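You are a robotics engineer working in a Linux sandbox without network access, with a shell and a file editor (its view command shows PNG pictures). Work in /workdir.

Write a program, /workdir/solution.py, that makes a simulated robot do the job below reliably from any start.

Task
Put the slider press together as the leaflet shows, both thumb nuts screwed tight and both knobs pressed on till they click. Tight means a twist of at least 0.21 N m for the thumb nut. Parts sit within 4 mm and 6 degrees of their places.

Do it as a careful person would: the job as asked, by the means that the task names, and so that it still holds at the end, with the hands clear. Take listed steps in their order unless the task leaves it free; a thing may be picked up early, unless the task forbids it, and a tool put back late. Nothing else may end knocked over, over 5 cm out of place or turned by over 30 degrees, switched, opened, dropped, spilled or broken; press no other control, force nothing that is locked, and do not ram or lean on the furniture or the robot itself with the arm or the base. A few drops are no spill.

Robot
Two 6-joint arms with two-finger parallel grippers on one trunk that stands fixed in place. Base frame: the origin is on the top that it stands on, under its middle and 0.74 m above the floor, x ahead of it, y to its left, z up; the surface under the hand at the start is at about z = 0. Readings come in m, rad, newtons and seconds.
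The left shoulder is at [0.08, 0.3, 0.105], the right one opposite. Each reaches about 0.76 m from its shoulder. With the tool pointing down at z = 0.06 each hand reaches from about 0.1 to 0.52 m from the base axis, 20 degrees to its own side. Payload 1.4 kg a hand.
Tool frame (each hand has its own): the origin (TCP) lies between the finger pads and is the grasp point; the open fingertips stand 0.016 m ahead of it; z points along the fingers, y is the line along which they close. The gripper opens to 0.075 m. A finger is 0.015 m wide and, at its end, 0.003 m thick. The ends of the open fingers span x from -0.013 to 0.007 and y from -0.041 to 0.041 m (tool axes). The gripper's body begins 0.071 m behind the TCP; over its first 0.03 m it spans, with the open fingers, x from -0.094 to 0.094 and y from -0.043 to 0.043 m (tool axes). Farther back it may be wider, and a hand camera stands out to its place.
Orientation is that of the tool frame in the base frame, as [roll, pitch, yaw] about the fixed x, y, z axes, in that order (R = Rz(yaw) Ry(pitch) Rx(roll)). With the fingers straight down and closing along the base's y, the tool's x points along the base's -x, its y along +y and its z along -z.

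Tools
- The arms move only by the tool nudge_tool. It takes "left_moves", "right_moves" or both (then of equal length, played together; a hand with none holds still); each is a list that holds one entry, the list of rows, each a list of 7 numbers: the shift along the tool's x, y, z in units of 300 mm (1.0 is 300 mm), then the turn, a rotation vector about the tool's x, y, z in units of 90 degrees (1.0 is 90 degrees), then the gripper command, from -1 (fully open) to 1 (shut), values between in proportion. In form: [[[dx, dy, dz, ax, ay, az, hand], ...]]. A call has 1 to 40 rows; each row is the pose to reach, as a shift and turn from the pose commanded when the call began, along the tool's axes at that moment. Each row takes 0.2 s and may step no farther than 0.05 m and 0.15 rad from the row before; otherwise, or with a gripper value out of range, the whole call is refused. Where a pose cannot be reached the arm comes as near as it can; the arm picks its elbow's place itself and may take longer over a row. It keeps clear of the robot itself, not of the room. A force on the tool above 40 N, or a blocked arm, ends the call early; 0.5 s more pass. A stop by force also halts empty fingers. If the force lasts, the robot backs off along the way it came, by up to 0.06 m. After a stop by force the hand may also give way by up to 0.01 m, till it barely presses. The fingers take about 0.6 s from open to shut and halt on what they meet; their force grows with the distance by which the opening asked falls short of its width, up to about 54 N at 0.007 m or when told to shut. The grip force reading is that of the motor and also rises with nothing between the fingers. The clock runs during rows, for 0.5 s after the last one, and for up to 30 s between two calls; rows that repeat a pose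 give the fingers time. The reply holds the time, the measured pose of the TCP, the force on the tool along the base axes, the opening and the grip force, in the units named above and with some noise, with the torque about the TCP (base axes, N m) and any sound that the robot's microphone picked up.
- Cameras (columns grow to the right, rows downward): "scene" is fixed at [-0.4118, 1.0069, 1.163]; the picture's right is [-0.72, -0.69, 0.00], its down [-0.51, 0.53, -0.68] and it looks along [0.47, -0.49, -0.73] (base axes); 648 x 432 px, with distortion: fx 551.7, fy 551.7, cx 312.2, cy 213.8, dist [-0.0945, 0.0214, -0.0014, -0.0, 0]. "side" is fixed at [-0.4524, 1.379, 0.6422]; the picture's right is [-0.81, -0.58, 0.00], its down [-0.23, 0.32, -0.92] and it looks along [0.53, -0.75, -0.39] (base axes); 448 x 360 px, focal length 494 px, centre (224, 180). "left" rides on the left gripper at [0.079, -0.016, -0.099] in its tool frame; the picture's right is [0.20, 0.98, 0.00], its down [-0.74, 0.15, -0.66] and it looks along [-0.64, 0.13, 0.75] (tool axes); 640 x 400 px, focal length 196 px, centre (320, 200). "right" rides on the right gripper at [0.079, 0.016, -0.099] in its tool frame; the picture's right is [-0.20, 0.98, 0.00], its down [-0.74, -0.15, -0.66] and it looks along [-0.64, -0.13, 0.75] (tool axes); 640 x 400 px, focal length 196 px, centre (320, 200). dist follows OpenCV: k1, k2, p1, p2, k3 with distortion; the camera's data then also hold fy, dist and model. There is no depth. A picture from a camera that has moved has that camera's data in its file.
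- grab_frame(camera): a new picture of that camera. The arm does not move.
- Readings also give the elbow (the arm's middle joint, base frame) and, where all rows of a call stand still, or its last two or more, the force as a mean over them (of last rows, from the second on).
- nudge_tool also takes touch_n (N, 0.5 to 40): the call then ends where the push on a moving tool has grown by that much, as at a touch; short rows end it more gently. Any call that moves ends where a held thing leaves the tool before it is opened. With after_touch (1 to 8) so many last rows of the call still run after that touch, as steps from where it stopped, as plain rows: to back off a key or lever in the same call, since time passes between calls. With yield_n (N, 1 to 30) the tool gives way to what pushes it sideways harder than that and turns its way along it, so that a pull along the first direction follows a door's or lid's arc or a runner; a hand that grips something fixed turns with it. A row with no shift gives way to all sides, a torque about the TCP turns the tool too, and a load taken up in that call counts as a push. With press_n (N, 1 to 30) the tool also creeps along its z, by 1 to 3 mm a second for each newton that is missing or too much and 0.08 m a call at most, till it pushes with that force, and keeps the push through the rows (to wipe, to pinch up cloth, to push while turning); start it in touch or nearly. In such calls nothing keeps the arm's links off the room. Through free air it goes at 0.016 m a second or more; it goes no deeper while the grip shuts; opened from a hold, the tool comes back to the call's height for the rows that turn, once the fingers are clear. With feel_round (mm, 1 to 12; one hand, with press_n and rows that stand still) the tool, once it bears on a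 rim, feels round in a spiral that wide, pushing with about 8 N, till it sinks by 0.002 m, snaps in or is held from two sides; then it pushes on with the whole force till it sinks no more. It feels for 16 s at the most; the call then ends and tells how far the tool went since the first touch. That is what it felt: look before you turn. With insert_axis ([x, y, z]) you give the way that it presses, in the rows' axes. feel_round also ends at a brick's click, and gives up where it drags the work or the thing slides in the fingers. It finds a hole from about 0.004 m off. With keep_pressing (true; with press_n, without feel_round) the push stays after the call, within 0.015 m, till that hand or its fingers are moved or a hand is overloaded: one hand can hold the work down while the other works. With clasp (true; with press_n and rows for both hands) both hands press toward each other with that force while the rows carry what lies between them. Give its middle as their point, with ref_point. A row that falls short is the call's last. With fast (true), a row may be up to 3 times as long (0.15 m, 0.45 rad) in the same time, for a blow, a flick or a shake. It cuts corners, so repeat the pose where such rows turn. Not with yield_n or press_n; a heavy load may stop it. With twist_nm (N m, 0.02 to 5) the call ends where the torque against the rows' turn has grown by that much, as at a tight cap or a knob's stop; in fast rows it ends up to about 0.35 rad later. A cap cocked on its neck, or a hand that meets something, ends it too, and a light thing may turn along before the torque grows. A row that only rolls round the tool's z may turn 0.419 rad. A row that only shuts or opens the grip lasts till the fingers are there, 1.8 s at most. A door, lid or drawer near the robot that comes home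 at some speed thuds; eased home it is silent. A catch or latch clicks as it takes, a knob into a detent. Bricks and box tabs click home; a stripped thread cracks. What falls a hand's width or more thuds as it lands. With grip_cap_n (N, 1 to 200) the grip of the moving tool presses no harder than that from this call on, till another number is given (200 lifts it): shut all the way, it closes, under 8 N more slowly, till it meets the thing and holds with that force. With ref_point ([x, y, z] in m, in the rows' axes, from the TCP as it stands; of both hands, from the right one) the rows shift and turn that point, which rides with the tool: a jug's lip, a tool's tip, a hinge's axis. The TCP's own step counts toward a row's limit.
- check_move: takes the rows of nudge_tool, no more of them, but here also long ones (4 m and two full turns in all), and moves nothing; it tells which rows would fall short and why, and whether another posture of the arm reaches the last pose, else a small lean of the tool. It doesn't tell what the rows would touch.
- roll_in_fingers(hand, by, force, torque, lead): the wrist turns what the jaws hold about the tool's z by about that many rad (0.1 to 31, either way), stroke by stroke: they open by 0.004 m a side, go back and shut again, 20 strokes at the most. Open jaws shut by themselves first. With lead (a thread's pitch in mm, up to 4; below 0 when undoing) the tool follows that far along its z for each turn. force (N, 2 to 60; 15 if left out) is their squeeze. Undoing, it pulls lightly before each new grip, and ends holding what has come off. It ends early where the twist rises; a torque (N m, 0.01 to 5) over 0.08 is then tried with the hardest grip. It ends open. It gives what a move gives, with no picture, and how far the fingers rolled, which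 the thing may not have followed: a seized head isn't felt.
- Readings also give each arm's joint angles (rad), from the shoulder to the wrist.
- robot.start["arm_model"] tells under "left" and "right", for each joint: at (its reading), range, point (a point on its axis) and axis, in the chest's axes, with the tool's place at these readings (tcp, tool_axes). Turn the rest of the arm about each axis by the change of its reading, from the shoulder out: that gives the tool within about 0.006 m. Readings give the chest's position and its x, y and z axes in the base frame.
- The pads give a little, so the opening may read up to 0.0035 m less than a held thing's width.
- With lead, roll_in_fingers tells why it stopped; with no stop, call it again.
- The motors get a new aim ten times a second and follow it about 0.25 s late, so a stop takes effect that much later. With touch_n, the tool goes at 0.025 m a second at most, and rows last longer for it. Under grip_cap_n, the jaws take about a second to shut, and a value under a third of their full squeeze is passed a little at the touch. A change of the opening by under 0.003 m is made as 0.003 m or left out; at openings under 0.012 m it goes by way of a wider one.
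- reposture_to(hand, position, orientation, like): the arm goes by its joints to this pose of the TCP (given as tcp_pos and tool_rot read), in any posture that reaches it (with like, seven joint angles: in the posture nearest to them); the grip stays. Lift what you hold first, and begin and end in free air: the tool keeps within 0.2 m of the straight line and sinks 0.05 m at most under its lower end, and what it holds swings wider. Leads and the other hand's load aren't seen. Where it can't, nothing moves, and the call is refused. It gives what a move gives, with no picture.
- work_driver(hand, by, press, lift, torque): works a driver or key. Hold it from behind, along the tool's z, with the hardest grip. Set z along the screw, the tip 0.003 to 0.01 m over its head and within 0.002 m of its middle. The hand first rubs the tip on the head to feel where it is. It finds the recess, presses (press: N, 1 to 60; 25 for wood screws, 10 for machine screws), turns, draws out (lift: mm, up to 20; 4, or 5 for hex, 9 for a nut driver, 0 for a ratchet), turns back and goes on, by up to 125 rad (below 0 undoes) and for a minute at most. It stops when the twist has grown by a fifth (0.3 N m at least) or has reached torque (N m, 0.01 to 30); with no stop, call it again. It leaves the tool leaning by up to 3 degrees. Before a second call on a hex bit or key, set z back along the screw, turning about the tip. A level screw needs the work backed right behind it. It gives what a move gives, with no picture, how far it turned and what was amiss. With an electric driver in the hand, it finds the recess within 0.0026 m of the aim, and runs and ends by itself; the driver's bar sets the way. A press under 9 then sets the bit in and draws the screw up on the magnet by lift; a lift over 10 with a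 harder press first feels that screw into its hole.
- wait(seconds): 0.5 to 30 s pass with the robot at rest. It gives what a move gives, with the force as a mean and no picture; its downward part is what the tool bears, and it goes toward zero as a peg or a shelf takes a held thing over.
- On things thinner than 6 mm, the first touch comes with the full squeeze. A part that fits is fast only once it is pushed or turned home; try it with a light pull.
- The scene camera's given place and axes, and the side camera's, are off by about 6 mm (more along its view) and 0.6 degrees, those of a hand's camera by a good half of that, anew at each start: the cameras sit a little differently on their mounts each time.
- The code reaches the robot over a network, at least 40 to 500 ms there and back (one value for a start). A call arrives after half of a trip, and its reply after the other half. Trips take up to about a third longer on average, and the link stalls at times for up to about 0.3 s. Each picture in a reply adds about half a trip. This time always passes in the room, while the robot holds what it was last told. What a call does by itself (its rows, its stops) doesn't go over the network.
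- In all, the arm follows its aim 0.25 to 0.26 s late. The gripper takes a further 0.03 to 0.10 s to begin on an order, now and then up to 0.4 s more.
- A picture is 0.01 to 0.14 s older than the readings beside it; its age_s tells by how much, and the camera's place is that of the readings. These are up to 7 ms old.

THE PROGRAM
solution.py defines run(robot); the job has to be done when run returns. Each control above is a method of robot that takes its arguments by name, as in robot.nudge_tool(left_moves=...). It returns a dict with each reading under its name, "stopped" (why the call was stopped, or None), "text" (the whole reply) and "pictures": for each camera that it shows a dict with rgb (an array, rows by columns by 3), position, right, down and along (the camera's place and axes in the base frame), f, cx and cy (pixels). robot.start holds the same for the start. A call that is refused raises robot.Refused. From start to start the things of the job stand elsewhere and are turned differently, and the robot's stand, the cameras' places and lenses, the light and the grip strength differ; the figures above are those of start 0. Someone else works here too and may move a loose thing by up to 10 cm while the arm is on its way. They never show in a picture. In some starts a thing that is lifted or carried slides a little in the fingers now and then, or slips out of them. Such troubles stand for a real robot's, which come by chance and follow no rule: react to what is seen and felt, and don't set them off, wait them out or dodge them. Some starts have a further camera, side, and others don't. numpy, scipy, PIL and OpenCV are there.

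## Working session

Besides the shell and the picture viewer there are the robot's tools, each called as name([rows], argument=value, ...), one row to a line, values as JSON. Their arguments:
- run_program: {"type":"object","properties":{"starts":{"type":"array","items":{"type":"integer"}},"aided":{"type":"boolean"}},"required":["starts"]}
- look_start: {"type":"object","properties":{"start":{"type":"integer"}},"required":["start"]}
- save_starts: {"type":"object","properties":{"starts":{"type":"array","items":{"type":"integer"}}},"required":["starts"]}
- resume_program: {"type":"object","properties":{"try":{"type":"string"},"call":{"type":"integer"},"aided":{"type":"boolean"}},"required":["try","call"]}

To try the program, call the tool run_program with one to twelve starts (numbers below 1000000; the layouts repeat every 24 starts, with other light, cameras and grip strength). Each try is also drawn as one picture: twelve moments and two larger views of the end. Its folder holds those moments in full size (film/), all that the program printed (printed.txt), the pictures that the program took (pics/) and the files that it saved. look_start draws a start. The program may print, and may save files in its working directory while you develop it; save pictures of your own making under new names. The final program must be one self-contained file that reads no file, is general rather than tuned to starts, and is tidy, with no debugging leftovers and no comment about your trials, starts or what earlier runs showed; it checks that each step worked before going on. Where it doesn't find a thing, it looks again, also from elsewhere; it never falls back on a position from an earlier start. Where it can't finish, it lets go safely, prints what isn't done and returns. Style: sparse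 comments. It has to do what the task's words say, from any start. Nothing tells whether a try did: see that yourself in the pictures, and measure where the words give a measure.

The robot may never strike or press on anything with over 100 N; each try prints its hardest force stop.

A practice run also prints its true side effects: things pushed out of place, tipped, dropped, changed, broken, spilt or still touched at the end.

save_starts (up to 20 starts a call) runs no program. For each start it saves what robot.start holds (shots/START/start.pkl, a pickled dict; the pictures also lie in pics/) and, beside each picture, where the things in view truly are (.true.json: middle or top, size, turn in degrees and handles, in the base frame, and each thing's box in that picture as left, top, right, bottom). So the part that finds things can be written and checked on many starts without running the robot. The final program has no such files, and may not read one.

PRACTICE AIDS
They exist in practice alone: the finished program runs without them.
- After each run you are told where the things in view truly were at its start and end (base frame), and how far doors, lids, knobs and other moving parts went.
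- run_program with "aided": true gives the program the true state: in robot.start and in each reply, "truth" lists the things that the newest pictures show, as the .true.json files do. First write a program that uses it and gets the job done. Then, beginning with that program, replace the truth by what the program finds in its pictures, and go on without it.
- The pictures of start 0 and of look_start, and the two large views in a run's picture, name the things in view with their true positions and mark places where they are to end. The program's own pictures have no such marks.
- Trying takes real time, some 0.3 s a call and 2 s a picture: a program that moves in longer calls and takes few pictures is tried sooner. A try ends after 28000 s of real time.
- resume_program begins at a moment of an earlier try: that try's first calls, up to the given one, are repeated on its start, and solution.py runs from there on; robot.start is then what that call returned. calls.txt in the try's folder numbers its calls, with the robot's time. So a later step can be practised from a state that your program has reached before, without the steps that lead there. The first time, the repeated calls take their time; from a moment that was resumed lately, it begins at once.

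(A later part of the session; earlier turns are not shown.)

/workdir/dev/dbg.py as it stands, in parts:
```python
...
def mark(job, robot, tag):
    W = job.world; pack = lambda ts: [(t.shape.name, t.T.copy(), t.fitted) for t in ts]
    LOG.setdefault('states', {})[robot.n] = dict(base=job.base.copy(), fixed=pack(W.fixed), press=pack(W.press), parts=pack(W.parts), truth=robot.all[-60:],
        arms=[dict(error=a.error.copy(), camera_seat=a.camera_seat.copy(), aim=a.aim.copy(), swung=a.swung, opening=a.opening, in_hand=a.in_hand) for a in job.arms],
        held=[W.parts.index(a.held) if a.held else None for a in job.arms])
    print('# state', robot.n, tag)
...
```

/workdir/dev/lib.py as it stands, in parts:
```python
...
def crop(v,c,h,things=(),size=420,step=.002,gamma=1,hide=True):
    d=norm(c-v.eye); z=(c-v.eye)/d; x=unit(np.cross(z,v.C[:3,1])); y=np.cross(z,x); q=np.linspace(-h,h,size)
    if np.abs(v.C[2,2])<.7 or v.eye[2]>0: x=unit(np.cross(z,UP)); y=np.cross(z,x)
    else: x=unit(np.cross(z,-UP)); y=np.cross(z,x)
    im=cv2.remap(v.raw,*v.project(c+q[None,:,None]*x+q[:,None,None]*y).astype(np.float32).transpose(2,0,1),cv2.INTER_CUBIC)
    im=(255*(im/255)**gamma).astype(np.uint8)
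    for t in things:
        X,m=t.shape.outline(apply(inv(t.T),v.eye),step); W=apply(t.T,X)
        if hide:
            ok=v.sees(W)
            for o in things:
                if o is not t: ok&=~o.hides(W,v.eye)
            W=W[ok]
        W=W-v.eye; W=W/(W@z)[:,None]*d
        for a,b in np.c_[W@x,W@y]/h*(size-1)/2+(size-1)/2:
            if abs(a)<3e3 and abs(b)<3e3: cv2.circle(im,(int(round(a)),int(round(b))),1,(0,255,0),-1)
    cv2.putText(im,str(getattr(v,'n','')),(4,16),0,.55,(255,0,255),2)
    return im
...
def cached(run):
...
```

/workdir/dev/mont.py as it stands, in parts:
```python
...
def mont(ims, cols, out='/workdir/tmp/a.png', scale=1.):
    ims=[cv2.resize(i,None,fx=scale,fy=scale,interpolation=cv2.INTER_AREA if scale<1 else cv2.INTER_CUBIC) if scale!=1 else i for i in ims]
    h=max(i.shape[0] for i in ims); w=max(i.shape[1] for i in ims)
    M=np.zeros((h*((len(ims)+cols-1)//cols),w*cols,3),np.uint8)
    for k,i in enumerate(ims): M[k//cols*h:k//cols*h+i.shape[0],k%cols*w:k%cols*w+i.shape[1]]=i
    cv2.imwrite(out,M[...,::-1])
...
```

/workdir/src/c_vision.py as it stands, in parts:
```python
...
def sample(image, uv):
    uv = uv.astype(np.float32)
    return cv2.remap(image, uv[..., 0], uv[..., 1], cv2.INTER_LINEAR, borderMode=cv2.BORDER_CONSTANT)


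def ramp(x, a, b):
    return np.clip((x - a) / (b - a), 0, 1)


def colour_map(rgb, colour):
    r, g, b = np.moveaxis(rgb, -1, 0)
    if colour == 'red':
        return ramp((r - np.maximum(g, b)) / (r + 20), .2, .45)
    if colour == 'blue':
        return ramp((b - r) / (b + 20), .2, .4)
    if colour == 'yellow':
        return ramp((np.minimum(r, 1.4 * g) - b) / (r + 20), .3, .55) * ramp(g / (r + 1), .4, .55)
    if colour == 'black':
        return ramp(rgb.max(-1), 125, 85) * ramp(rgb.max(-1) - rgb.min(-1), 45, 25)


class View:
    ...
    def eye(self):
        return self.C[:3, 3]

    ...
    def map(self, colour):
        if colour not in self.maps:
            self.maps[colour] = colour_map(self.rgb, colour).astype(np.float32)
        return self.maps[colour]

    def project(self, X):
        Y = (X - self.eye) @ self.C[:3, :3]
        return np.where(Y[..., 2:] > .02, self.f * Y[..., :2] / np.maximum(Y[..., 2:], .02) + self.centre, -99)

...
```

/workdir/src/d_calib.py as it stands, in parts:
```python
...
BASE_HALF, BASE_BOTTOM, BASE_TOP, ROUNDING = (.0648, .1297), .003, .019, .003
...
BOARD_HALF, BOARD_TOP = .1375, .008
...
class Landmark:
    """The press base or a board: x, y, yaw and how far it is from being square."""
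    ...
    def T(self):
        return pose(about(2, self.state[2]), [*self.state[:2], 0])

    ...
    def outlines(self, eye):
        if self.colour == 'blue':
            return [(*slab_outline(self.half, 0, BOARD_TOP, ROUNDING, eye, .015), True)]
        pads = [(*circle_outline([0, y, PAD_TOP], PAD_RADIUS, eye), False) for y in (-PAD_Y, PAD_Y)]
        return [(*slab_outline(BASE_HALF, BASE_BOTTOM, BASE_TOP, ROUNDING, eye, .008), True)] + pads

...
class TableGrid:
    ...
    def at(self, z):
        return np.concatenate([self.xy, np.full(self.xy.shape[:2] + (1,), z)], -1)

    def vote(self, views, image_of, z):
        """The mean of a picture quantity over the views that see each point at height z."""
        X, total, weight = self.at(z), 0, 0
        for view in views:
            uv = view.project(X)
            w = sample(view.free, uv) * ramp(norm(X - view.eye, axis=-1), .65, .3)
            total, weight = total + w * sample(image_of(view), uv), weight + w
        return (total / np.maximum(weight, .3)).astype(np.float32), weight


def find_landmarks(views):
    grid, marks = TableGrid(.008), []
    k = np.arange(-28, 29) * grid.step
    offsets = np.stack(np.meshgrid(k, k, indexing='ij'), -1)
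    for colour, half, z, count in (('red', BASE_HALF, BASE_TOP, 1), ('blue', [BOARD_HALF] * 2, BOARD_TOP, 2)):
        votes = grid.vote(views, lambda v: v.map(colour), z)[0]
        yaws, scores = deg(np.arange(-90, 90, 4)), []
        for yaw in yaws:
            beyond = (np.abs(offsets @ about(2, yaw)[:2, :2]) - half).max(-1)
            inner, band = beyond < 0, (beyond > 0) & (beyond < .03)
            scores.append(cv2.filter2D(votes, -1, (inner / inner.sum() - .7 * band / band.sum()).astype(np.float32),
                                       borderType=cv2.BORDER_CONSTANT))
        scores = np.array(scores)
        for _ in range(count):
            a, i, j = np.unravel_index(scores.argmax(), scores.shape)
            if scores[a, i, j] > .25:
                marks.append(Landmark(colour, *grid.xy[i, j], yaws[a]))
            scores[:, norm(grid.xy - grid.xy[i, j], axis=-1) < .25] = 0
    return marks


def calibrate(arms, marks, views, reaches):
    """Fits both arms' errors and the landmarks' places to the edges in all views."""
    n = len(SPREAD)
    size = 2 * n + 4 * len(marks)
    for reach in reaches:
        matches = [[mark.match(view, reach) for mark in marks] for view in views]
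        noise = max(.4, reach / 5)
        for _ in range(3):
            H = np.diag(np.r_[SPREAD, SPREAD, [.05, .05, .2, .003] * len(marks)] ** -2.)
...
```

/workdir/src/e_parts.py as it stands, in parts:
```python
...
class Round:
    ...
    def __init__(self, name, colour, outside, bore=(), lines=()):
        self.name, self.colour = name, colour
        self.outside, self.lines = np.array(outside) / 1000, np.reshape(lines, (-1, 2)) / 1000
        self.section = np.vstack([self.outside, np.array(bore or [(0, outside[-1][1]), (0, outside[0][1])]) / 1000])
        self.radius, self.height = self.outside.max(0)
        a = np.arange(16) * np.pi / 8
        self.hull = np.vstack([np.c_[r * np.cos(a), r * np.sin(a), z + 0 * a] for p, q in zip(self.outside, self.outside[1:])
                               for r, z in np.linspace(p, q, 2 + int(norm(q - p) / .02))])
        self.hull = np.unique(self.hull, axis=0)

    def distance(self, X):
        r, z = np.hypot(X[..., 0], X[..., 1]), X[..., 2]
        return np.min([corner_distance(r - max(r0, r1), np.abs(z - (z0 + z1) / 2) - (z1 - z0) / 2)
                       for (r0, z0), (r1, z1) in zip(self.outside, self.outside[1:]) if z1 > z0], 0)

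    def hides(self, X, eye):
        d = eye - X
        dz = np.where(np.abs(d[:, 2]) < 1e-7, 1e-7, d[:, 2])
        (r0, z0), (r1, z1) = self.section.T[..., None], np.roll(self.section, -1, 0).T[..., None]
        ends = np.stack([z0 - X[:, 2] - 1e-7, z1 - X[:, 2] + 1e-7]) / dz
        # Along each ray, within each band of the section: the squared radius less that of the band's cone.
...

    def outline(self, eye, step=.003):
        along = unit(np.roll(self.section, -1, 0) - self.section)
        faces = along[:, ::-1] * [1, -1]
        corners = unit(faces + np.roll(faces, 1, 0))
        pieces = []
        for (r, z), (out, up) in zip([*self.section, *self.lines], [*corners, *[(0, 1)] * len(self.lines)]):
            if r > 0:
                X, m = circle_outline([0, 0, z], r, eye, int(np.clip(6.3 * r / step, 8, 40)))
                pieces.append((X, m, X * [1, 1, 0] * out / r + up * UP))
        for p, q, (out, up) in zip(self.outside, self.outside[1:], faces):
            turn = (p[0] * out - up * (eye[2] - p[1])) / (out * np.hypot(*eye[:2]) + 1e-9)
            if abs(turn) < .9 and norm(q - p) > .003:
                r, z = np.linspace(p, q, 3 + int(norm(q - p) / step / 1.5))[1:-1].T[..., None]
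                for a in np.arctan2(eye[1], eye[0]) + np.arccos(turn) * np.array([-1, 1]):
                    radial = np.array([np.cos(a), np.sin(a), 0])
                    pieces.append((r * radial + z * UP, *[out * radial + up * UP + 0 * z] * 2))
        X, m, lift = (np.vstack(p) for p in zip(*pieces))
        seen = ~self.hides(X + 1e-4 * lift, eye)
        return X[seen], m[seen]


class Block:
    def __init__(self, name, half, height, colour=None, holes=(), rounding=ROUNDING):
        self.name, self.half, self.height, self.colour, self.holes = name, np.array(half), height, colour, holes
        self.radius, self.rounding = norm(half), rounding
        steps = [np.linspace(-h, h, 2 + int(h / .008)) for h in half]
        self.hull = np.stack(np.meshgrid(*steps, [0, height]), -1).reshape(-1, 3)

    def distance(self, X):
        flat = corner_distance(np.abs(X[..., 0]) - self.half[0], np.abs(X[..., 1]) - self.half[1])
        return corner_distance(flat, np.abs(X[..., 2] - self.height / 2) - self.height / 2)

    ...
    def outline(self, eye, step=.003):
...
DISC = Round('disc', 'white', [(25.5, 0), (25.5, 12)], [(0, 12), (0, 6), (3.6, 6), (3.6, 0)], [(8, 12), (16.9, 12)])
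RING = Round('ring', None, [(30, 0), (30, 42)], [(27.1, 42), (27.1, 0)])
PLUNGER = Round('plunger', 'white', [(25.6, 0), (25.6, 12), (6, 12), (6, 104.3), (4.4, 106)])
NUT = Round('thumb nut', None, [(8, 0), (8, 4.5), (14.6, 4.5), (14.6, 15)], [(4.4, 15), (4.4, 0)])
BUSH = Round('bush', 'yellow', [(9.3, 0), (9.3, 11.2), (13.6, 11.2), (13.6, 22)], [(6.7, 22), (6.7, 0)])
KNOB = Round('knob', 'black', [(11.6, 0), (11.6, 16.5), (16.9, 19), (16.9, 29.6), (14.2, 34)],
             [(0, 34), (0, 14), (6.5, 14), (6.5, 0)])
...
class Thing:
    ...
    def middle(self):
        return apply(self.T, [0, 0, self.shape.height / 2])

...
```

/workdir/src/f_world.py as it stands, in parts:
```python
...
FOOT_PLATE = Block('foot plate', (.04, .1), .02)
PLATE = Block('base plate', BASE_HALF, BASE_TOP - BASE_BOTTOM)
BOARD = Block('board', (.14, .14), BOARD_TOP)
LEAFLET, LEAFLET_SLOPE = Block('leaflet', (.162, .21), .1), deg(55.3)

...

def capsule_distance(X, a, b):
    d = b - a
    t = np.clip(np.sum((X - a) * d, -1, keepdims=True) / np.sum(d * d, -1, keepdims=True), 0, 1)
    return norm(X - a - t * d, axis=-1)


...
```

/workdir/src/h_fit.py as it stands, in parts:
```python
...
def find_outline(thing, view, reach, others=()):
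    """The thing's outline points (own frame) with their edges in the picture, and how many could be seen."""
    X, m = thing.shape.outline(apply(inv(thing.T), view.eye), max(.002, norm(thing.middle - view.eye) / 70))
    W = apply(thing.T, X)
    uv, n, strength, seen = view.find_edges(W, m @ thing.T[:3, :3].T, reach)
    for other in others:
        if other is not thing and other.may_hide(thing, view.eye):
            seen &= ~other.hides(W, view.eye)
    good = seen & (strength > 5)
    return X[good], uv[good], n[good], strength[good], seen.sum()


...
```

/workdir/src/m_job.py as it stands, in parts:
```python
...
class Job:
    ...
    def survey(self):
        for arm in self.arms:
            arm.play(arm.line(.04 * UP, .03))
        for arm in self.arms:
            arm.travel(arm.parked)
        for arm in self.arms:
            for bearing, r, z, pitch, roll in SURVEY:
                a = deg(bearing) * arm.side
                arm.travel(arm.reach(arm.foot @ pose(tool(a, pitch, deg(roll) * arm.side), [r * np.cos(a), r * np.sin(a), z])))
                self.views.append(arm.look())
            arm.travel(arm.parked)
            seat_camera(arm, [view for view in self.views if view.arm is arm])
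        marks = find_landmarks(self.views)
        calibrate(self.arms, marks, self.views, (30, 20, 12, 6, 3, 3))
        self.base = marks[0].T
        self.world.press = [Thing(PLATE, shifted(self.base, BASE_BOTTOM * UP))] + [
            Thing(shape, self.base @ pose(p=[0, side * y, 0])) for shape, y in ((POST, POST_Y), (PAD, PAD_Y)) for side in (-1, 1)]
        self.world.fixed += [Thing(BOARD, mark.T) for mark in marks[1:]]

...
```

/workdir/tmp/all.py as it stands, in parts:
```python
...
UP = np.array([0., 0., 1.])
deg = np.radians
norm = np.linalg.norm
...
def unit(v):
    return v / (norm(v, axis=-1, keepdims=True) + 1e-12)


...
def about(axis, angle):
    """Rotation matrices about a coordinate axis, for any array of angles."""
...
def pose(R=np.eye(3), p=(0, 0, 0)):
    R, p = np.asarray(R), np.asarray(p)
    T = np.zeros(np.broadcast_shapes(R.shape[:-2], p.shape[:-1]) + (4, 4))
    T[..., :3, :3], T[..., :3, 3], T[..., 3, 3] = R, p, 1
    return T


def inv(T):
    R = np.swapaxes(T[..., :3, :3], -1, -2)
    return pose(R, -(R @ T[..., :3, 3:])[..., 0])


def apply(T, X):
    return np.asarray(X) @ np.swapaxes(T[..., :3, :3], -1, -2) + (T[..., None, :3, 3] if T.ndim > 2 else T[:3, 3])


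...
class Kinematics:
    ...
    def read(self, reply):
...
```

run_program(starts=[48,50,51,55,57,61,62,64,65,66,69,71], aided=true)

```text
start 48: the program ran to its end; ended at 81 s after 58 calls; force stops 0; side effects: none; picture: runs/021_start48/film.png
truly, at the start (base frame, m): press bridge middle [0.512, 0.677, 0.014], turned 73.0 degrees; forming disc middle [0.241, 0.324, 0.006], turned -114.0 degrees; forming ring middle [0.384, 0.46, 0.029], turned -108.0 degrees; plunger middle [0.178, 0.038, 0.058], turned 89.0 degrees; guide bush middle [0.142, 0.517, 0.011], turned 95.0 degrees; forming disc middle [0.216, 0.155, 0.006], turned -54.0 degrees; forming ring middle [0.285, 0.783, 0.021], turned -30.0 degrees; plunger middle [0.321, 0.01, 0.061], turned 113.0 degrees; guide bush middle [0.289, 0.446, 0.019], turned 27.0 degrees; thumb nut middle [0.286, -0.232, 0.016], turned 91.0 degrees; press knob middle [0.472, 0.321, 0.017], turned 44.0 degrees; thumb nut middle [0.413, -0.235, 0.016], turned 124.0 degrees; press knob middle [0.122, -0.2, 0.017], turned 108.0 degrees; press base middle [0.358, 0.25, 0.065], turned -90.0 degrees; blue board middle [0.313, -0.108, 0.004], turned -86.0 degrees; leaflet middle [0.658, 0.232, 0.133], turned -86.0 degrees
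truly, at the end (base frame, m): press bridge middle [0.512, 0.677, 0.014], turned 73.0 degrees; forming disc middle [0.241, 0.324, 0.006], turned -114.0 degrees; forming ring middle [0.384, 0.46, 0.029], turned -108.0 degrees; plunger middle [0.178, 0.038, 0.058], turned 89.0 degrees; guide bush middle [0.142, 0.517, 0.011], turned 95.0 degrees; forming ring middle [0.285, 0.783, 0.021], turned -30.0 degrees; plunger middle [0.321, 0.01, 0.061], turned 113.0 degrees; guide bush middle [0.289, 0.446, 0.019], turned 27.0 degrees; thumb nut middle [0.286, -0.232, 0.016], turned 91.0 degrees; press knob middle [0.472, 0.321, 0.017], turned 44.0 degrees; thumb nut middle [0.413, -0.235, 0.016], turned 124.0 degrees; press knob middle [0.122, -0.2, 0.017], turned 108.0 degrees; blue board middle [0.388, 0.565, 0.004], turned -90.0 degrees; ground round panel middle [0.258, -0.92, 0.034], turned -90.0 degrees; panel holder middle [0.258, -0.92, 0.008], turned -90.0 degrees; ground chuck panel middle [0.343, -0.92, 0.034], turned -90.0 degrees
# state 58 survey

start 50: the program ran to its end; ended at 93 s after 58 calls; force stops 0; side effects: none; picture: runs/021_start50/film.png
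truly, at the start (base frame, m): press bridge middle [0.493, 0.615, 0.014], turned -90.0 degrees; forming disc middle [0.228, 0.226, 0.006], turned -65.0 degrees; forming ring middle [0.174, 0.373, 0.021], turned 81.0 degrees; plunger middle [0.474, 0.085, 0.061], turned -105.0 degrees; guide bush middle [0.368, 0.468, 0.012], turned -164.0 degrees; forming disc middle [0.22, 0.722, 0.006], turned 158.0 degrees; forming ring middle [0.567, 0.619, 0.021], turned 81.0 degrees; plunger middle [0.554, 0.001, 0.057], turned 70.0 degrees; guide bush middle [0.342, 0.609, 0.019], turned 39.0 degrees; thumb nut middle [0.099, 0.064, 0.008], turned -174.0 degrees; press knob middle [0.335, -0.084, 0.025], turned 75.0 degrees; thumb nut middle [0.41, -0.081, 0.016], turned -145.0 degrees; press knob middle [0.401, 0.147, 0.02], turned -175.0 degrees; blue board middle [0.388, 0.615, 0.004], turned -90.0 degrees; blue board middle [0.388, -0.015, 0.004], turned -90.0 degrees; press base middle [0.358, 0.3, 0.065], turned -90.0 degrees
truly, at the end (base frame, m): press bridge middle [0.493, 0.615, 0.014], turned -90.0 degrees; forming disc middle [0.228, 0.226, 0.006], turned -65.0 degrees; forming ring middle [0.174, 0.373, 0.021], turned 81.0 degrees; plunger middle [0.474, 0.085, 0.061], turned -105.0 degrees; guide bush middle [0.368, 0.468, 0.012], turned -164.0 degrees; forming disc middle [0.22, 0.722, 0.006], turned 158.0 degrees; forming ring middle [0.567, 0.619, 0.021], turned 81.0 degrees; plunger middle [0.554, 0.001, 0.057], turned 70.0 degrees; guide bush middle [0.342, 0.609, 0.019], turned 39.0 degrees; thumb nut middle [0.099, 0.064, 0.008], turned -174.0 degrees; press knob middle [0.335, -0.084, 0.025], turned 75.0 degrees; thumb nut middle [0.41, -0.081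, 0.016], turned -145.0 degrees; press knob middle [0.401, 0.147, 0.02], turned -175.0 degrees; ground round panel middle [0.258, -0.87, 0.034], turned -90.0 degrees; panel holder middle [0.258, -0.87, 0.008], turned -90.0 degrees; blue board middle [0.388, 0.615, 0.004], turned -90.0 degrees
# state 58 survey

start 51: the program ran to its end; ended at 79 s after 58 calls; force stops 0; side effects: none; picture: runs/021_start51/film.png
truly, at the start (base frame, m): press bridge middle [0.328, 0.487, 0.006], turned 9.0 degrees; forming disc middle [0.506, 0.01, 0.006], turned 50.0 degrees; forming ring middle [0.219, 0.064, 0.021], turned -104.0 degrees; plunger middle [0.453, -0.355, 0.061], turned -4.0 degrees; guide bush middle [0.45, 0.206, 0.019], turned 170.0 degrees; forming disc middle [0.63, 0.307, 0.006], turned 169.0 degrees; forming ring middle [0.266, 0.259, 0.029], turned -68.0 degrees; plunger middle [0.595, -0.39, 0.053], turned 19.0 degrees; guide bush middle [0.469, 0.421, 0.012], turned -171.0 degrees; thumb nut middle [0.182, -0.168, 0.008], turned -52.0 degrees; press knob middle [0.199, -0.382, 0.017], turned 162.0 degrees; thumb nut middle [0.161, -0.029, 0.008], turned -16.0 degrees; press knob middle [0.106, -0.115, 0.017], turned 57.0 degrees; blue board middle [0.388, 0.265, 0.004], turned -90.0 degrees; blue board middle [0.397, -0.369, 0.004], turned -90.0 degrees; press base middle [0.358, -0.05, 0.065], turned -90.0 degrees
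truly, at the end (base frame, m): press bridge middle [0.328, 0.487, 0.006], turned 9.0 degrees; forming disc middle [0.506, 0.01, 0.006], turned 50.0 degrees; forming ring middle [0.219, 0.064, 0.021], turned -104.0 degrees; plunger middle [0.453, -0.355, 0.061], turned -4.0 degrees; guide bush middle [0.45, 0.206, 0.019], turned 170.0 degrees; forming disc middle [0.63, 0.307, 0.006], turned 169.0 degrees; forming ring middle [0.266, 0.259, 0.029], turned -68.0 degrees; plunger middle [0.595, -0.39, 0.053], turned 19.0 degrees; guide bush middle [0.469, 0.421, 0.012], turned -171.0 degrees; thumb nut middle [0.182, -0.168, 0.008], turned -52.0 degrees; press knob middle [0.199, -0.382, 0.017], turned 162.0 degrees; thumb nut middle [0.161, -0.029, 0.008], turned -16.0 degrees; press knob middle [0.106, -0.115, 0.017], turned 57.0 degrees; blue board middle [0.397, -0.369, 0.004], turned -90.0 degrees
# state 58 survey

start 55: the program ran to its end; ended at 83 s after 58 calls; force stops 0; side effects: none; picture: runs/021_start55/film.png
truly, at the start (base frame, m): press bridge middle [0.594, 0.184, 0.011], turned -39.0 degrees; forming disc middle [0.219, -0.016, 0.006], turned 105.0 degrees; forming ring middle [0.201, 0.337, 0.021], turned 36.0 degrees; plunger middle [0.29, -0.607, 0.061], turned -9.0 degrees; guide bush middle [0.478, 0.346, 0.011], turned 153.0 degrees; forming disc middle [0.1, -0.023, 0.006], turned 99.0 degrees; forming ring middle [0.147, 0.157, 0.021], turned -111.0 degrees; plunger middle [0.602, -0.487, 0.053], turned 26.0 degrees; guide bush middle [0.493, -0.05, 0.011], turned 76.0 degrees; thumb nut middle [0.291, -0.43, 0.016], turned 62.0 degrees; press knob middle [0.142, -0.219, 0.017], turned 88.0 degrees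; thumb nut middle [0.424, -0.433, 0.016], turned -83.0 degrees; press knob middle [0.471, -0.24, 0.017], turned 179.0 degrees; blue board middle [0.401, 0.176, 0.004], turned -90.0 degrees; press base middle [0.358, -0.15, 0.065], turned -90.0 degrees; blue board middle [0.306, -0.502, 0.004], turned -105.0 degrees
truly, at the end (base frame, m): press bridge middle [0.594, 0.184, 0.011], turned -39.0 degrees; forming disc middle [0.219, -0.016, 0.006], turned 105.0 degrees; forming ring middle [0.201, 0.337, 0.021], turned 36.0 degrees; plunger middle [0.29, -0.607, 0.061], turned -9.0 degrees; guide bush middle [0.478, 0.346, 0.011], turned 153.0 degrees; forming disc middle [0.1, -0.023, 0.006], turned 99.0 degrees; forming ring middle [0.147, 0.157, 0.021], turned -111.0 degrees; plunger middle [0.602, -0.487, 0.053], turned 26.0 degrees; guide bush middle [0.493, -0.05, 0.011], turned 76.0 degrees; thumb nut middle [0.291, -0.43, 0.016], turned 62.0 degrees; press knob middle [0.142, -0.219, 0.017], turned 88.0 degrees; thumb nut middle [0.424, -0.433, 0.016], turned -83.0 degrees; press knob middle [0.471, -0.24, 0.017], turned 179.0 degrees; blue board middle [0.306, -0.502, 0.004], turned -105.0 degrees; plain patty middle [0.163, 0.94, 0.017], turned -90.0 degrees; cheese-topped patty middle [0.253, 0.94, 0.018], turned -90.0 degrees
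# state 58 survey

start 57: the program ran to its end; ended at 73 s after 58 calls; force stops 0; side effects: none; picture: runs/021_start57/film.png
truly, at the start (base frame, m): press bridge middle [0.156, 0.572, 0.012], turned 177.0 degrees; forming disc middle [0.222, 0.432, 0.006], turned -103.0 degrees; forming ring middle [0.423, 0.788, 0.025], turned 133.0 degrees; plunger middle [0.428, 0.067, 0.061], turned -82.0 degrees; guide bush middle [0.531, 0.53, 0.011], turned 30.0 degrees; forming disc middle [0.528, 0.705, 0.013], turned -83.0 degrees; forming ring middle [0.292, 0.778, 0.029], turned 65.0 degrees; plunger middle [0.263, 0.079, 0.061], turned -19.0 degrees; guide bush middle [0.366, 0.605, 0.019], turned -109.0 degrees; thumb nut middle [0.246, 0.248, 0.008], turned -114.0 degrees; press knob middle [0.338, 0.086, 0.025], turned -13.0 degrees; thumb nut middle [0.239, 0.15, 0.008], turned 82.0 degrees; press knob middle [0.198, 0.055, 0.025], turned 10.0 degrees; blue board middle [0.366, 0.638, 0.004], turned -101.0 degrees; blue board middle [0.329, -0.032, 0.004], turned -88.0 degrees; press base middle [0.358, 0.3, 0.065], turned -90.0 degrees
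truly, at the end (base frame, m): press bridge middle [0.156, 0.572, 0.012], turned 177.0 degrees; forming disc middle [0.222, 0.432, 0.006], turned -103.0 degrees; forming ring middle [0.423, 0.788, 0.025], turned 133.0 degrees; plunger middle [0.428, 0.067, 0.061], turned -82.0 degrees; guide bush middle [0.531, 0.53, 0.011], turned 30.0 degrees; forming disc middle [0.528, 0.705, 0.013], turned -83.0 degrees; forming ring middle [0.292, 0.778, 0.029], turned 65.0 degrees; plunger middle [0.263, 0.079, 0.061], turned -19.0 degrees; guide bush middle [0.366, 0.605, 0.019], turned -109.0 degrees; thumb nut middle [0.246, 0.248, 0.008], turned -114.0 degrees; press knob middle [0.338, 0.086, 0.025], turned -13.0 degrees; thumb nut middle [0.239, 0.15, 0.008], turned 82.0 degrees; press knob middle [0.198, 0.055, 0.025], turned 10.0 degrees; blue board middle [0.366, 0.638, 0.004], turned -101.0 degrees; ground round panel middle [0.258, -0.87, 0.034], turned -90.0 degrees; panel holder middle [0.258, -0.87, 0.008], turned -90.0 degrees
# state 58 survey

start 61: the program ran to its end; ended at 82 s after 58 calls; force stops 0; side effects: none; picture: runs/021_start61/film.png
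truly, at the start (base frame, m): press bridge middle [0.456, 0.595, 0.014], turned -94.0 degrees; forming disc middle [0.339, 0.641, 0.014], turned 70.0 degrees; forming ring middle [0.33, 0.801, 0.021], turned -102.0 degrees; plunger middle [0.233, -0.114, 0.061], turned 107.0 degrees; guide bush middle [0.394, 0.551, 0.019], turned 140.0 degrees; forming disc middle [0.479, 0.353, 0.006], turned 64.0 degrees; forming ring middle [0.245, 0.625, 0.029], turned -109.0 degrees; plunger middle [0.419, -0.167, 0.061], turned 102.0 degrees; guide bush middle [0.4, 0.724, 0.019], turned 73.0 degrees; thumb nut middle [0.175, 0.159, 0.008], turned 150.0 degrees; press knob middle [0.496, 0.001, 0.025], turned -56.0 degrees; thumb nut middle [0.481, 0.107, 0.011], turned 160.0 degrees; press knob middle [0.351, -0.153, 0.025], turned 112.0 degrees; press base middle [0.358, 0.3, 0.065], turned -90.0 degrees; leaflet middle [0.666, 0.294, 0.133], turned -89.0 degrees; blue board middle [0.356, -0.036, 0.004], turned -91.0 degrees
truly, at the end (base frame, m): press bridge middle [0.456, 0.595, 0.014], turned -94.0 degrees; forming disc middle [0.339, 0.641, 0.014], turned 70.0 degrees; forming ring middle [0.33, 0.801, 0.021], turned -102.0 degrees; plunger middle [0.233, -0.114, 0.061], turned 107.0 degrees; guide bush middle [0.394, 0.551, 0.019], turned 140.0 degrees; forming disc middle [0.479, 0.353, 0.006], turned 64.0 degrees; forming ring middle [0.245, 0.625, 0.029], turned -109.0 degrees; plunger middle [0.419, -0.167, 0.061], turned 102.0 degrees; guide bush middle [0.4, 0.724, 0.019], turned 73.0 degrees; thumb nut middle [0.175, 0.159, 0.008], turned 150.0 degrees; press knob middle [0.496, 0.001, 0.025], turned -56.0 degrees; thumb nut middle [0.481, 0.107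, 0.011], turned 160.0 degrees; press knob middle [0.351, -0.153, 0.025], turned 112.0 degrees; blue board middle [0.351, 0.602, 0.004], turned -94.0 degrees; ground round panel middle [0.258, -0.87, 0.034], turned -90.0 degrees; panel holder middle [0.258, -0.87, 0.008], turned -90.0 degrees
# state 58 survey

start 62: the program ran to its end; ended at 82 s after 58 calls; force stops 0; side effects: none; picture: runs/021_start62/film.png
truly, at the start (base frame, m): press bridge middle [0.515, 0.255, 0.014], turned -89.0 degrees; forming disc middle [0.253, 0.064, 0.014], turned -34.0 degrees; forming ring middle [0.083, 0.134, 0.021], turned -55.0 degrees; plunger middle [0.133, -0.481, 0.053], turned -129.0 degrees; guide bush middle [0.354, 0.35, 0.011], turned -95.0 degrees; forming disc middle [0.448, 0.041, 0.014], turned 106.0 degrees; forming ring middle [0.624, 0.07, 0.021], turned -54.0 degrees; plunger middle [0.343, -0.614, 0.061], turned -170.0 degrees; guide bush middle [0.158, 0.316, 0.011], turned -140.0 degrees; thumb nut middle [0.23, -0.135, 0.008], turned 131.0 degrees; press knob middle [0.253, -0.542, 0.025], turned -79.0 degrees; thumb nut middle [0.467, -0.225, 0.008], turned -61.0 degrees; press knob middle [0.248, -0.605, 0.025], turned -111.0 degrees; blue board middle [0.388, 0.165, 0.004], turned -90.0 degrees; press base middle [0.358, -0.15, 0.065], turned -90.0 degrees; leaflet middle [0.636, -0.24, 0.133], turned -80.0 degrees
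truly, at the end (base frame, m): press bridge middle [0.515, 0.255, 0.014], turned -89.0 degrees; forming ring middle [0.083, 0.134, 0.021], turned -55.0 degrees; plunger middle [0.133, -0.481, 0.053], turned -129.0 degrees; forming disc middle [0.448, 0.041, 0.014], turned 106.0 degrees; forming ring middle [0.624, 0.07, 0.021], turned -54.0 degrees; plunger middle [0.343, -0.614, 0.061], turned -170.0 degrees; guide bush middle [0.158, 0.316, 0.011], turned -140.0 degrees; thumb nut middle [0.23, -0.135, 0.008], turned 131.0 degrees; press knob middle [0.253, -0.542, 0.025], turned -79.0 degrees; thumb nut middle [0.467, -0.225, 0.008], turned -61.0 degrees; press knob middle [0.248, -0.605, 0.025], turned -111.0 degrees; blue board middle [0.304, -0.503, 0.004], turned -97.0 degrees; plain patty middle [0.163, 0.94, 0.017], turned -90.0 degrees; cheese-topped patty middle [0.253, 0.94, 0.018], turned -90.0 degrees; plain patty middle [0.163, 1.025, 0.017], turned -90.0 degrees
# state 58 survey

start 64: the program ran to its end; ended at 79 s after 58 calls; force stops 0; side effects: none; picture: runs/021_start64/film.png
truly, at the start (base frame, m): press bridge middle [0.501, 0.406, 0.014], turned -173.0 degrees; forming disc middle [0.612, 0.279, 0.006], turned -152.0 degrees; forming ring middle [0.167, -0.038, 0.021], turned -7.0 degrees; plunger middle [0.445, -0.352, 0.061], turned 6.0 degrees; guide bush middle [0.486, 0.128, 0.011], turned -13.0 degrees; forming disc middle [0.246, -0.002, 0.006], turned 0.0 degrees; forming ring middle [0.146, 0.114, 0.021], turned -79.0 degrees; plunger middle [0.264, -0.456, 0.061], turned 5.0 degrees; guide bush middle [0.255, 0.484, 0.011], turned -102.0 degrees; thumb nut middle [0.243, -0.164, 0.008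], turned 129.0 degrees; press knob middle [0.613, -0.341, 0.017], turned 67.0 degrees; thumb nut middle [0.146, -0.275, 0.008], turned -36.0 degrees; press knob middle [0.362, -0.206, 0.016], turned -66.0 degrees; blue board middle [0.393, 0.304, 0.004], turned -90.0 degrees; blue board middle [0.388, -0.365, 0.004], turned -90.0 degrees; press base middle [0.358, -0.05, 0.065], turned -90.0 degrees
truly, at the end (base frame, m): press bridge middle [0.501, 0.406, 0.014], turned -173.0 degrees; forming disc middle [0.612, 0.279, 0.006], turned -152.0 degrees; forming ring middle [0.167, -0.038, 0.021], turned -7.0 degrees; plunger middle [0.445, -0.352, 0.061], turned 6.0 degrees; guide bush middle [0.486, 0.128, 0.011], turned -13.0 degrees; forming disc middle [0.246, -0.002, 0.006], turned 0.0 degrees; forming ring middle [0.146, 0.114, 0.021], turned -79.0 degrees; plunger middle [0.264, -0.456, 0.061], turned 5.0 degrees; guide bush middle [0.255, 0.484, 0.011], turned -102.0 degrees; thumb nut middle [0.243, -0.164, 0.008], turned 129.0 degrees; press knob middle [0.613, -0.341, 0.017], turned 67.0 degrees; thumb nut middle [0.146, -0.275, 0.008], turned -36.0 degrees; press knob middle [0.362, -0.206, 0.016], turned -66.0 degrees; blue board middle [0.388, -0.365, 0.004], turned -90.0 degrees
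# state 58 survey

start 65: the program ran to its end; ended at 79 s after 58 calls; force stops 0; side effects: none; picture: runs/021_start65/film.png
truly, at the start (base frame, m): press bridge middle [0.524, 0.286, 0.012], turned 10.0 degrees; forming disc middle [0.446, 0.398, 0.014], turned -11.0 degrees; forming ring middle [0.21, 0.278, 0.029], turned 77.0 degrees; plunger middle [0.343, -0.269, 0.061], turned 163.0 degrees; guide bush middle [0.284, 0.397, 0.019], turned -134.0 degrees; forming disc middle [0.458, 0.162, 0.013], turned -159.0 degrees; forming ring middle [0.181, 0.495, 0.021], turned -63.0 degrees; plunger middle [0.211, -0.421, 0.061], turned -21.0 degrees; guide bush middle [0.196, 0.042, 0.011], turned 168.0 degrees; thumb nut middle [0.362, -0.172, 0.012], turned 45.0 degrees; press knob middle [0.156, -0.036, 0.017], turned 42.0 degrees; thumb nut middle [0.427, -0.32, 0.016], turned -175.0 degrees; press knob middle [0.354, -0.562, 0.016], turned -137.0 degrees; blue board middle [0.343, 0.297, 0.004], turned -87.0 degrees; blue board middle [0.308, -0.33, 0.004], turned -76.0 degrees; press base middle [0.308, 0.0, 0.065], turned -90.0 degrees
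truly, at the end (base frame, m): press bridge middle [0.524, 0.286, 0.012], turned 10.0 degrees; forming disc middle [0.446, 0.398, 0.014], turned -11.0 degrees; forming ring middle [0.21, 0.278, 0.029], turned 77.0 degrees; plunger middle [0.343, -0.269, 0.061], turned 163.0 degrees; guide bush middle [0.284, 0.397, 0.019], turned -134.0 degrees; forming disc middle [0.458, 0.162, 0.013], turned -159.0 degrees; forming ring middle [0.181, 0.495, 0.021], turned -63.0 degrees; plunger middle [0.211, -0.421, 0.061], turned -21.0 degrees; guide bush middle [0.196, 0.042, 0.011], turned 168.0 degrees; thumb nut middle [0.362, -0.172, 0.012], turned 45.0 degrees; press knob middle [0.156, -0.036, 0.017], turned 42.0 degrees; thumb nut middle [0.427, -0.32, 0.016], turned -175.0 degrees; press knob middle [0.354, -0.562, 0.016], turned -137.0 degrees; blue board middle [0.308, -0.33, 0.004], turned -76.0 degrees; blue board middle [0.343, 0.297, 0.004], turned -87.0 degrees
# state 58 survey

start 66: the program ran to its end; ended at 79 s after 58 calls; force stops 0; side effects: none; picture: runs/021_start66/film.png
truly, at the start (base frame, m): press bridge middle [0.454, 0.638, 0.013], turned 125.0 degrees; forming disc middle [0.264, 0.465, 0.014], turned -166.0 degrees; forming ring middle [0.15, 0.754, 0.021], turned -142.0 degrees; plunger middle [0.224, -0.073, 0.061], turned 85.0 degrees; guide bush middle [0.187, 0.611, 0.019], turned 26.0 degrees; forming disc middle [0.292, 0.663, 0.014], turned -16.0 degrees; forming ring middle [0.163, 0.482, 0.029], turned -92.0 degrees; plunger middle [0.179, 0.053, 0.061], turned 165.0 degrees; guide bush middle [0.011, 0.553, 0.011], turned -165.0 degrees; thumb nut middle [0.418, 0.16, 0.008], turned 23.0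 degrees; press knob middle [0.426, 0.233, 0.017], turned 90.0 degrees; thumb nut middle [0.318, -0.205, 0.012], turned -156.0 degrees; press knob middle [0.16, -0.088, 0.025], turned 84.0 degrees; leaflet middle [0.568, 0.249, 0.133], turned -90.0 degrees; press base middle [0.258, 0.25, 0.065], turned -90.0 degrees; blue board middle [0.284, -0.055, 0.004], turned -100.0 degrees
truly, at the end (base frame, m): press bridge middle [0.454, 0.638, 0.013], turned 125.0 degrees; forming disc middle [0.264, 0.465, 0.014], turned -166.0 degrees; forming ring middle [0.15, 0.754, 0.021], turned -142.0 degrees; plunger middle [0.224, -0.073, 0.061], turned 85.0 degrees; guide bush middle [0.187, 0.611, 0.019], turned 26.0 degrees; forming disc middle [0.292, 0.663, 0.014], turned -16.0 degrees; forming ring middle [0.163, 0.482, 0.029], turned -92.0 degrees; plunger middle [0.179, 0.053, 0.061], turned 165.0 degrees; guide bush middle [0.011, 0.553, 0.011], turned -165.0 degrees; thumb nut middle [0.418, 0.16, 0.008], turned 23.0 degrees; press knob middle [0.426, 0.233, 0.017], turned 90.0 degrees; thumb nut middle [0.318, -0.205, 0.012], turned -156.0 degrees; press knob middle [0.16, -0.088, 0.025], turned 84.0 degrees; blue board middle [0.298, 0.582, 0.004], turned -89.0 degrees; ground round panel middle [0.158, -0.92, 0.034], turned -90.0 degrees; ground chuck panel middle [0.243, -0.92, 0.034], turned -90.0 degrees
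# state 58 survey

start 69: the program ran to its end; ended at 90 s after 58 calls; force stops 0; side effects: none; picture: runs/021_start69/film.png
truly, at the start (base frame, m): press bridge middle [0.483, 0.599, 0.014], turned 97.0 degrees; forming disc middle [0.196, 0.09, 0.006], turned -147.0 degrees; forming ring middle [0.181, 0.441, 0.021], turned 161.0 degrees; plunger middle [0.465, -0.254, 0.061], turned -107.0 degrees; guide bush middle [0.141, 0.18, 0.011], turned -55.0 degrees; forming disc middle [0.326, 0.655, 0.011], turned -8.0 degrees; forming ring middle [0.139, 0.622, 0.021], turned 132.0 degrees; plunger middle [0.302, -0.115, 0.061], turned 28.0 degrees; guide bush middle [0.416, 0.695, 0.011], turned 8.0 degrees; thumb nut middle [0.46, -0.033, 0.016], turned -51.0 degrees; press knob middle [0.475, 0.078, 0.017], turned 137.0 degrees; thumb nut middle [0.237, -0.213, 0.012], turned -49.0 degrees; press knob middle [0.191, -0.096, 0.017], turned 110.0 degrees; blue board middle [0.385, -0.16, 0.004], turned -92.0 degrees; press base middle [0.358, 0.15, 0.065], turned -90.0 degrees; blue board middle [0.361, 0.5, 0.004], turned -91.0 degrees
truly, at the end (base frame, m): press bridge middle [0.483, 0.599, 0.014], turned 97.0 degrees; forming disc middle [0.196, 0.09, 0.006], turned -147.0 degrees; forming ring middle [0.181, 0.441, 0.021], turned 161.0 degrees; plunger middle [0.465, -0.254, 0.061], turned -107.0 degrees; guide bush middle [0.141, 0.18, 0.011], turned -55.0 degrees; forming disc middle [0.326, 0.655, 0.011], turned -8.0 degrees; forming ring middle [0.139, 0.622, 0.021], turned 132.0 degrees; plunger middle [0.302, -0.115, 0.061], turned 28.0 degrees; guide bush middle [0.416, 0.695, 0.011], turned 8.0 degrees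; thumb nut middle [0.46, -0.033, 0.016], turned -51.0 degrees; press knob middle [0.475, 0.078, 0.017], turned 137.0 degrees; thumb nut middle [0.237, -0.213, 0.012], turned -49.0 degrees; press knob middle [0.191, -0.096, 0.017], turned 110.0 degrees; blue board middle [0.361, 0.5, 0.004], turned -91.0 degrees; ground round panel middle [0.258, -1.02, 0.034], turned -90.0 degrees
# state 58 survey

start 71: the program ran to its end; ended at 86 s after 58 calls; force stops 0; side effects: none; picture: runs/021_start71/film.png
truly, at the start (base frame, m): press bridge middle [0.497, 0.671, 0.014], turned -109.0 degrees; forming disc middle [0.218, 0.37, 0.006], turned 105.0 degrees; forming ring middle [0.116, 0.482, 0.021], turned 101.0 degrees; plunger middle [0.244, -0.123, 0.061], turned 15.0 degrees; guide bush middle [0.293, 0.518, 0.019], turned -91.0 degrees; forming disc middle [0.219, 0.233, 0.006], turned -78.0 degrees; forming ring middle [0.35, 0.587, 0.029], turned -19.0 degrees; plunger middle [0.237, 0.017, 0.061], turned -162.0 degrees; guide bush middle [0.288, 0.732, 0.011], turned 2.0 degrees; thumb nut middle [0.349, -0.017, 0.016], turned -1.0 degrees; press knob middle [0.329, -0.124, 0.025], turned 137.0 degrees; thumb nut middle [0.207, -0.069, 0.016], turned 103.0 degrees; press knob middle [0.551, -0.076, 0.017], turned 110.0 degrees; press base middle [0.358, 0.25, 0.065], turned -90.0 degrees; leaflet middle [0.616, 0.197, 0.133], turned -88.0 degrees; blue board middle [0.322, -0.068, 0.004], turned -75.0 degrees
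truly, at the end (base frame, m): press bridge middle [0.497, 0.671, 0.014], turned -109.0 degrees; forming disc middle [0.218, 0.37, 0.006], turned 105.0 degrees; forming ring middle [0.116, 0.482, 0.021], turned 101.0 degrees; plunger middle [0.244, -0.123, 0.061], turned 15.0 degrees; guide bush middle [0.293, 0.518, 0.019], turned -91.0 degrees; forming disc middle [0.219, 0.233, 0.006], turned -78.0 degrees; forming ring middle [0.35, 0.587, 0.029], turned -19.0 degrees; plunger middle [0.237, 0.017, 0.061], turned -162.0 degrees; guide bush middle [0.288, 0.732, 0.011], turned 2.0 degrees; thumb nut middle [0.349, -0.017, 0.016], turned -1.0 degrees; press knob middle [0.329, -0.124, 0.025], turned 137.0 degrees; thumb nut middle [0.207, -0.069, 0.016], turned 103.0 degrees; press knob middle [0.551, -0.076, 0.017], turned 110.0 degrees; blue board middle [0.388, 0.565, 0.004], turned -90.0 degrees; ground round panel middle [0.258, -0.92, 0.034], turned -90.0 degrees; panel holder middle [0.258, -0.92, 0.008], turned -90.0 degrees
# state 58 survey
```

```bash
ls /workdir/runs | tail -13; du -sh /workdir/runs; df -h /workdir | tail -1; free -g | head -2
```

```text
020_start25
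021_start48
021_start50
021_start51
021_start55
021_start57
021_start61
021_start62
021_start64
021_start65
021_start66
021_start69
021_start71
668M	/workdir/runs
/dev/vda        252G  2.4G   79G   3% /
               total        used        free      shared  buff/cache   available
Mem:               3           0           3           0           0           3
```

```bash
cd /workdir
python3 - <<'E'
s=open('src/e_parts.py').read()
s=s.replace('''    def outline(self, eye, step=.003):
        along = unit(''','''    def outline(self, eye):
        key = round(np.log(norm(eye)) / .1), round(np.arctan2(np.hypot(*eye[:2]), eye[2]) / .035)
        if key not in self.outlines:
            away, polar = np.exp(key[0] * .1), key[1] * .035 + 1e-3
            self.outlines[key] = self.trace(away * np.array([np.sin(polar), 0, np.cos(polar)]), max(.002, away / 70))
        R = about(2, np.arctan2(eye[1], eye[0]))
        return [X @ R.T for X in self.outlines[key]]

    def trace(self, eye, step):
        along = unit(''')
s=s.replace('''        self.hull = np.unique(self.hull, axis=0)
''','''        self.hull = np.unique(self.hull, axis=0)
        z = np.linspace(self.outside[0, 1], self.height, 60)
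        self.bulk = UP * np.average(z, weights=np.interp(z, *self.outside.T[::-1]) ** 3)
        self.outlines = {}

    def rests(self):
        """The tilts at which it can lie on a flat top."""
        rim = np.vstack([self.outside, self.outside * [-1, 1]])
        rim = rim[cv2.convexHull(np.float32(rim), returnPoints=False).ravel()]
        return sorted(abs(np.arctan2(q[1] - p[1], q[0] - p[0])) for p, q in zip(rim, np.roll(rim, -1, 0))
                      if p[0] + q[0] >= 0 and norm(q - p) > (.012 if self.height > .1 else .004))
''')
s=s.replace('''    def outline(self, eye, step=.003):
        if eye[2] < self.height / 2:
            X, m = self.outline(eye * [1, 1, -1] + self.height * UP, step)
            return X * [1, 1, -1] + self.height * UP, m * [1, 1, -1]
''','''    def outline(self, eye):
        if eye[2] < self.height / 2:
            X, m = self.outline(eye * [1, 1, -1] + self.height * UP)
            return X * [1, 1, -1] + self.height * UP, m * [1, 1, -1]
        step = max(.002, norm(eye) / 70)
''')
s=s.replace("        self.radius, self.rounding = norm(half), rounding\n","        self.radius, self.rounding, self.bulk = norm(half), rounding, height / 2 * UP\n")
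open('src/e_parts.py','w').write(s)
s=open('src/h_fit.py').read()
s=s.replace("outline(apply(inv(thing.T), view.eye), max(.002, norm(thing.middle - view.eye) / 70))","outline(apply(inv(thing.T), view.eye))")
open('src/h_fit.py','w').write(s)
s=open('dev/lib.py').read()
s=s.replace("t.shape.outline(apply(inv(t.T),v.eye),step)","t.shape.outline(apply(inv(t.T),v.eye))")
open('dev/lib.py','w').write(s)
s=open('src/d_calib.py').read()
a=s.index('def find_landmarks'); b=s.index('def calibrate')
s=s[:a]+'''def find_rectangles(grid, votes, half, count, border=.03):
    """The likeliest places (x, y, yaw) of a rectangle among the votes."""
    k = np.arange(-int(.22 / grid.step), int(.22 / grid.step) + 1) * grid.step
    offsets = np.stack(np.meshgrid(k, k, indexing='ij'), -1)
    yaws, scores, found = deg(np.arange(-90, 90, 4)), [], []
    for yaw in yaws:
        beyond = (np.abs(offsets @ about(2, yaw)[:2, :2]) - half).max(-1)
        inner, band = beyond < 0, (beyond > 0) & (beyond < border)
        scores.append(cv2.filter2D(votes, -1, np.float32(inner / inner.sum() - .7 * band / band.sum()),
                                   borderType=cv2.BORDER_CONSTANT))
    scores = np.array(scores)
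    for _ in range(count):
        a, i, j = np.unravel_index(scores.argmax(), scores.shape)
        if scores[a, i, j] > .25:
            found.append((*grid.xy[i, j], yaws[a]))
        scores[:, norm(grid.xy - grid.xy[i, j], axis=-1) < 1.8 * min(half)] = 0
    return found


def find_landmarks(views):
    grid = TableGrid(.008)
    kinds = ('red', BASE_HALF, BASE_TOP, 1), ('blue', [BOARD_HALF] * 2, BOARD_TOP, 2)
    return [Landmark(colour, *place) for colour, half, z, count in kinds
            for place in find_rectangles(grid, vote(views, grid.at(z), colour), half, count)]


'''+s[b:]
a=s.index("    def vote(self"); b=s.index("def find_rectangles")
s=s[:a].rstrip()+'''


def vote(views, X, colour):
    """How much the views that see each of a grid of points show that colour there."""
    total, weight = 0, 0
    for view in views:
        uv = view.project(X)
        w = sample(view.free, uv) * ramp(norm(X - view.eye, axis=-1), .65, .3)
        total, weight = total + w * sample(view.map(colour), uv), weight + w
    return np.float32(total / np.maximum(weight, .3))


'''+s[b:]
open('src/d_calib.py','w').write(s)
s=open('src/c_vision.py').read()
s=s.replace("""    if colour == 'black':
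""","""    if colour == 'white':
        return ramp(rgb.min(-1), 70, 110) * ramp(rgb.min(-1) / (rgb.max(-1) + 1), .55, .7)
    if colour == 'black':
""")
open('src/c_vision.py','w').write(s)
s=open('src/f_world.py').read()
s=s.replace('''

def capsule_distance''','''
    def floor(self, X):
        """The height of what a loose part would lie on at these places."""
        height = np.zeros(X.shape[:-1])
        for thing in self.fixed + self.press:
            if thing.shape in (BOARD, PLATE, FOOT_PLATE):
                top = thing.T[2, 3] + thing.shape.height
                height = np.maximum(height, top * (thing.distance(X * [1, 1, 0] + thing.middle[2] * UP) < -.002))
        return height

    def lay(self, shape, R, places):
        """The poses of a shape, turned by R, let down with its bulk over each place."""
        hull = (shape.hull - shape.bulk) @ R.T
        hull = hull[hull[:, 2] < hull[:, 2].min() + BASE_TOP]
        places = np.atleast_2d(places) * [1, 1, 0]
        heights = (self.floor(places[:, None] + hull) - hull[:, 2]).max(1)
        return pose(R, places + heights[:, None] * UP - R @ shape.bulk)


def capsule_distance''',1)
s=s.replace("BOARD = Block('board', (.14, .14), BOARD_TOP)\n","")
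s=s.replace("thing.shape in (BOARD, PLATE, FOOT_PLATE)","isinstance(thing.shape, Block) and thing.shape is not LEAFLET")
open('src/f_world.py','w').write(s)
s=open('src/m_job.py').read()
s=s.replace("[Thing(BOARD, mark.T) for mark in marks[1:]]","[Thing(Block('board', mark.half, BOARD_TOP), mark.T) for mark in marks[1:]]")
open('src/m_job.py','w').write(s)
E
cat > tmp/v.py <<'E'
import sys; sys.path.insert(0,'/workdir/dev')
from lib import *
for s in (DISC,RING,PLUNGER,NUT,BUSH,KNOB): print(s.name,np.degrees(s.rests()),s.bulk*1e3,len(s.hull))
ims=[]
for d in sorted(glob.glob('/workdir/runs/021*')):
    arms,marks,views,tr=cached(d.split('/')[-1]); L=[t for t in tr if t['name']=='leaflet'][0]
    yaw=deg(L['yaw']+90); T=pose(about(2,yaw),[*L['c'][:2],0])@pose(about(1,-LEAFLET_SLOPE),[-.107,0,0])
    a,b=np.meshgrid(np.arange(.2,-.04,-.001),np.arange(.25,-.25,-.001),indexing='ij'); X=apply(T,np.stack([a,b,0*a],-1).reshape(-1,3)).reshape(*a.shape,3)
    tot=w=0
    for v in views:
        uv=v.project(X); k=sample(v.free,uv)*ramp(norm(X-v.eye,axis=-1),.6,.2)**3; tot=tot+k[...,None]*sample(v.rgb,uv); w=w+k
    ims.append(np.uint8(tot/(w[...,None]+1e-6))); print(d[-2:],len(marks),L['centre'],L['yaw'],end='; ')
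mont(ims,3)
E
python3 tmp/v.py
```

```text
disc [  0.  90. 180.] [0. 0. 6.] 32
ring [  0.  90. 180.] [ 0.  0. 21.] 64
plunger [  0.   101.99] [ 0.    0.   10.08] 144
thumb nut [  0.    34.29  90.   180.  ] [0.   0.   9.29] 64
bush [  0.  69.  90. 180.] [ 0.    0.   13.93] 64
knob [  0.    74.41  90.   121.53 180.  ] [ 0.    0.   20.96] 80
48 3 [0.658, 0.232, 0.133] -86.0; 50 3 [0.66, 0.298, 0.133] -87.0; 51 3 [0.664, 0.031, 0.133] -90.0; 55 3 [0.666, -0.144, 0.133] -89.0; 57 3 [0.648, 0.33, 0.133] -90.0; 61 3 [0.666, 0.294, 0.133] -89.0; 62 3 [0.636, -0.24, 0.133] -80.0; 64 3 [0.657, -0.009, 0.133] -89.0; 65 3 [0.613, 0.011, 0.133] -90.0; 66 3 [0.568, 0.249, 0.133] -90.0; 69 3 [0.659, 0.147, 0.133] -90.0; 71 3 [0.616, 0.197, 0.133] -88.0; 
```

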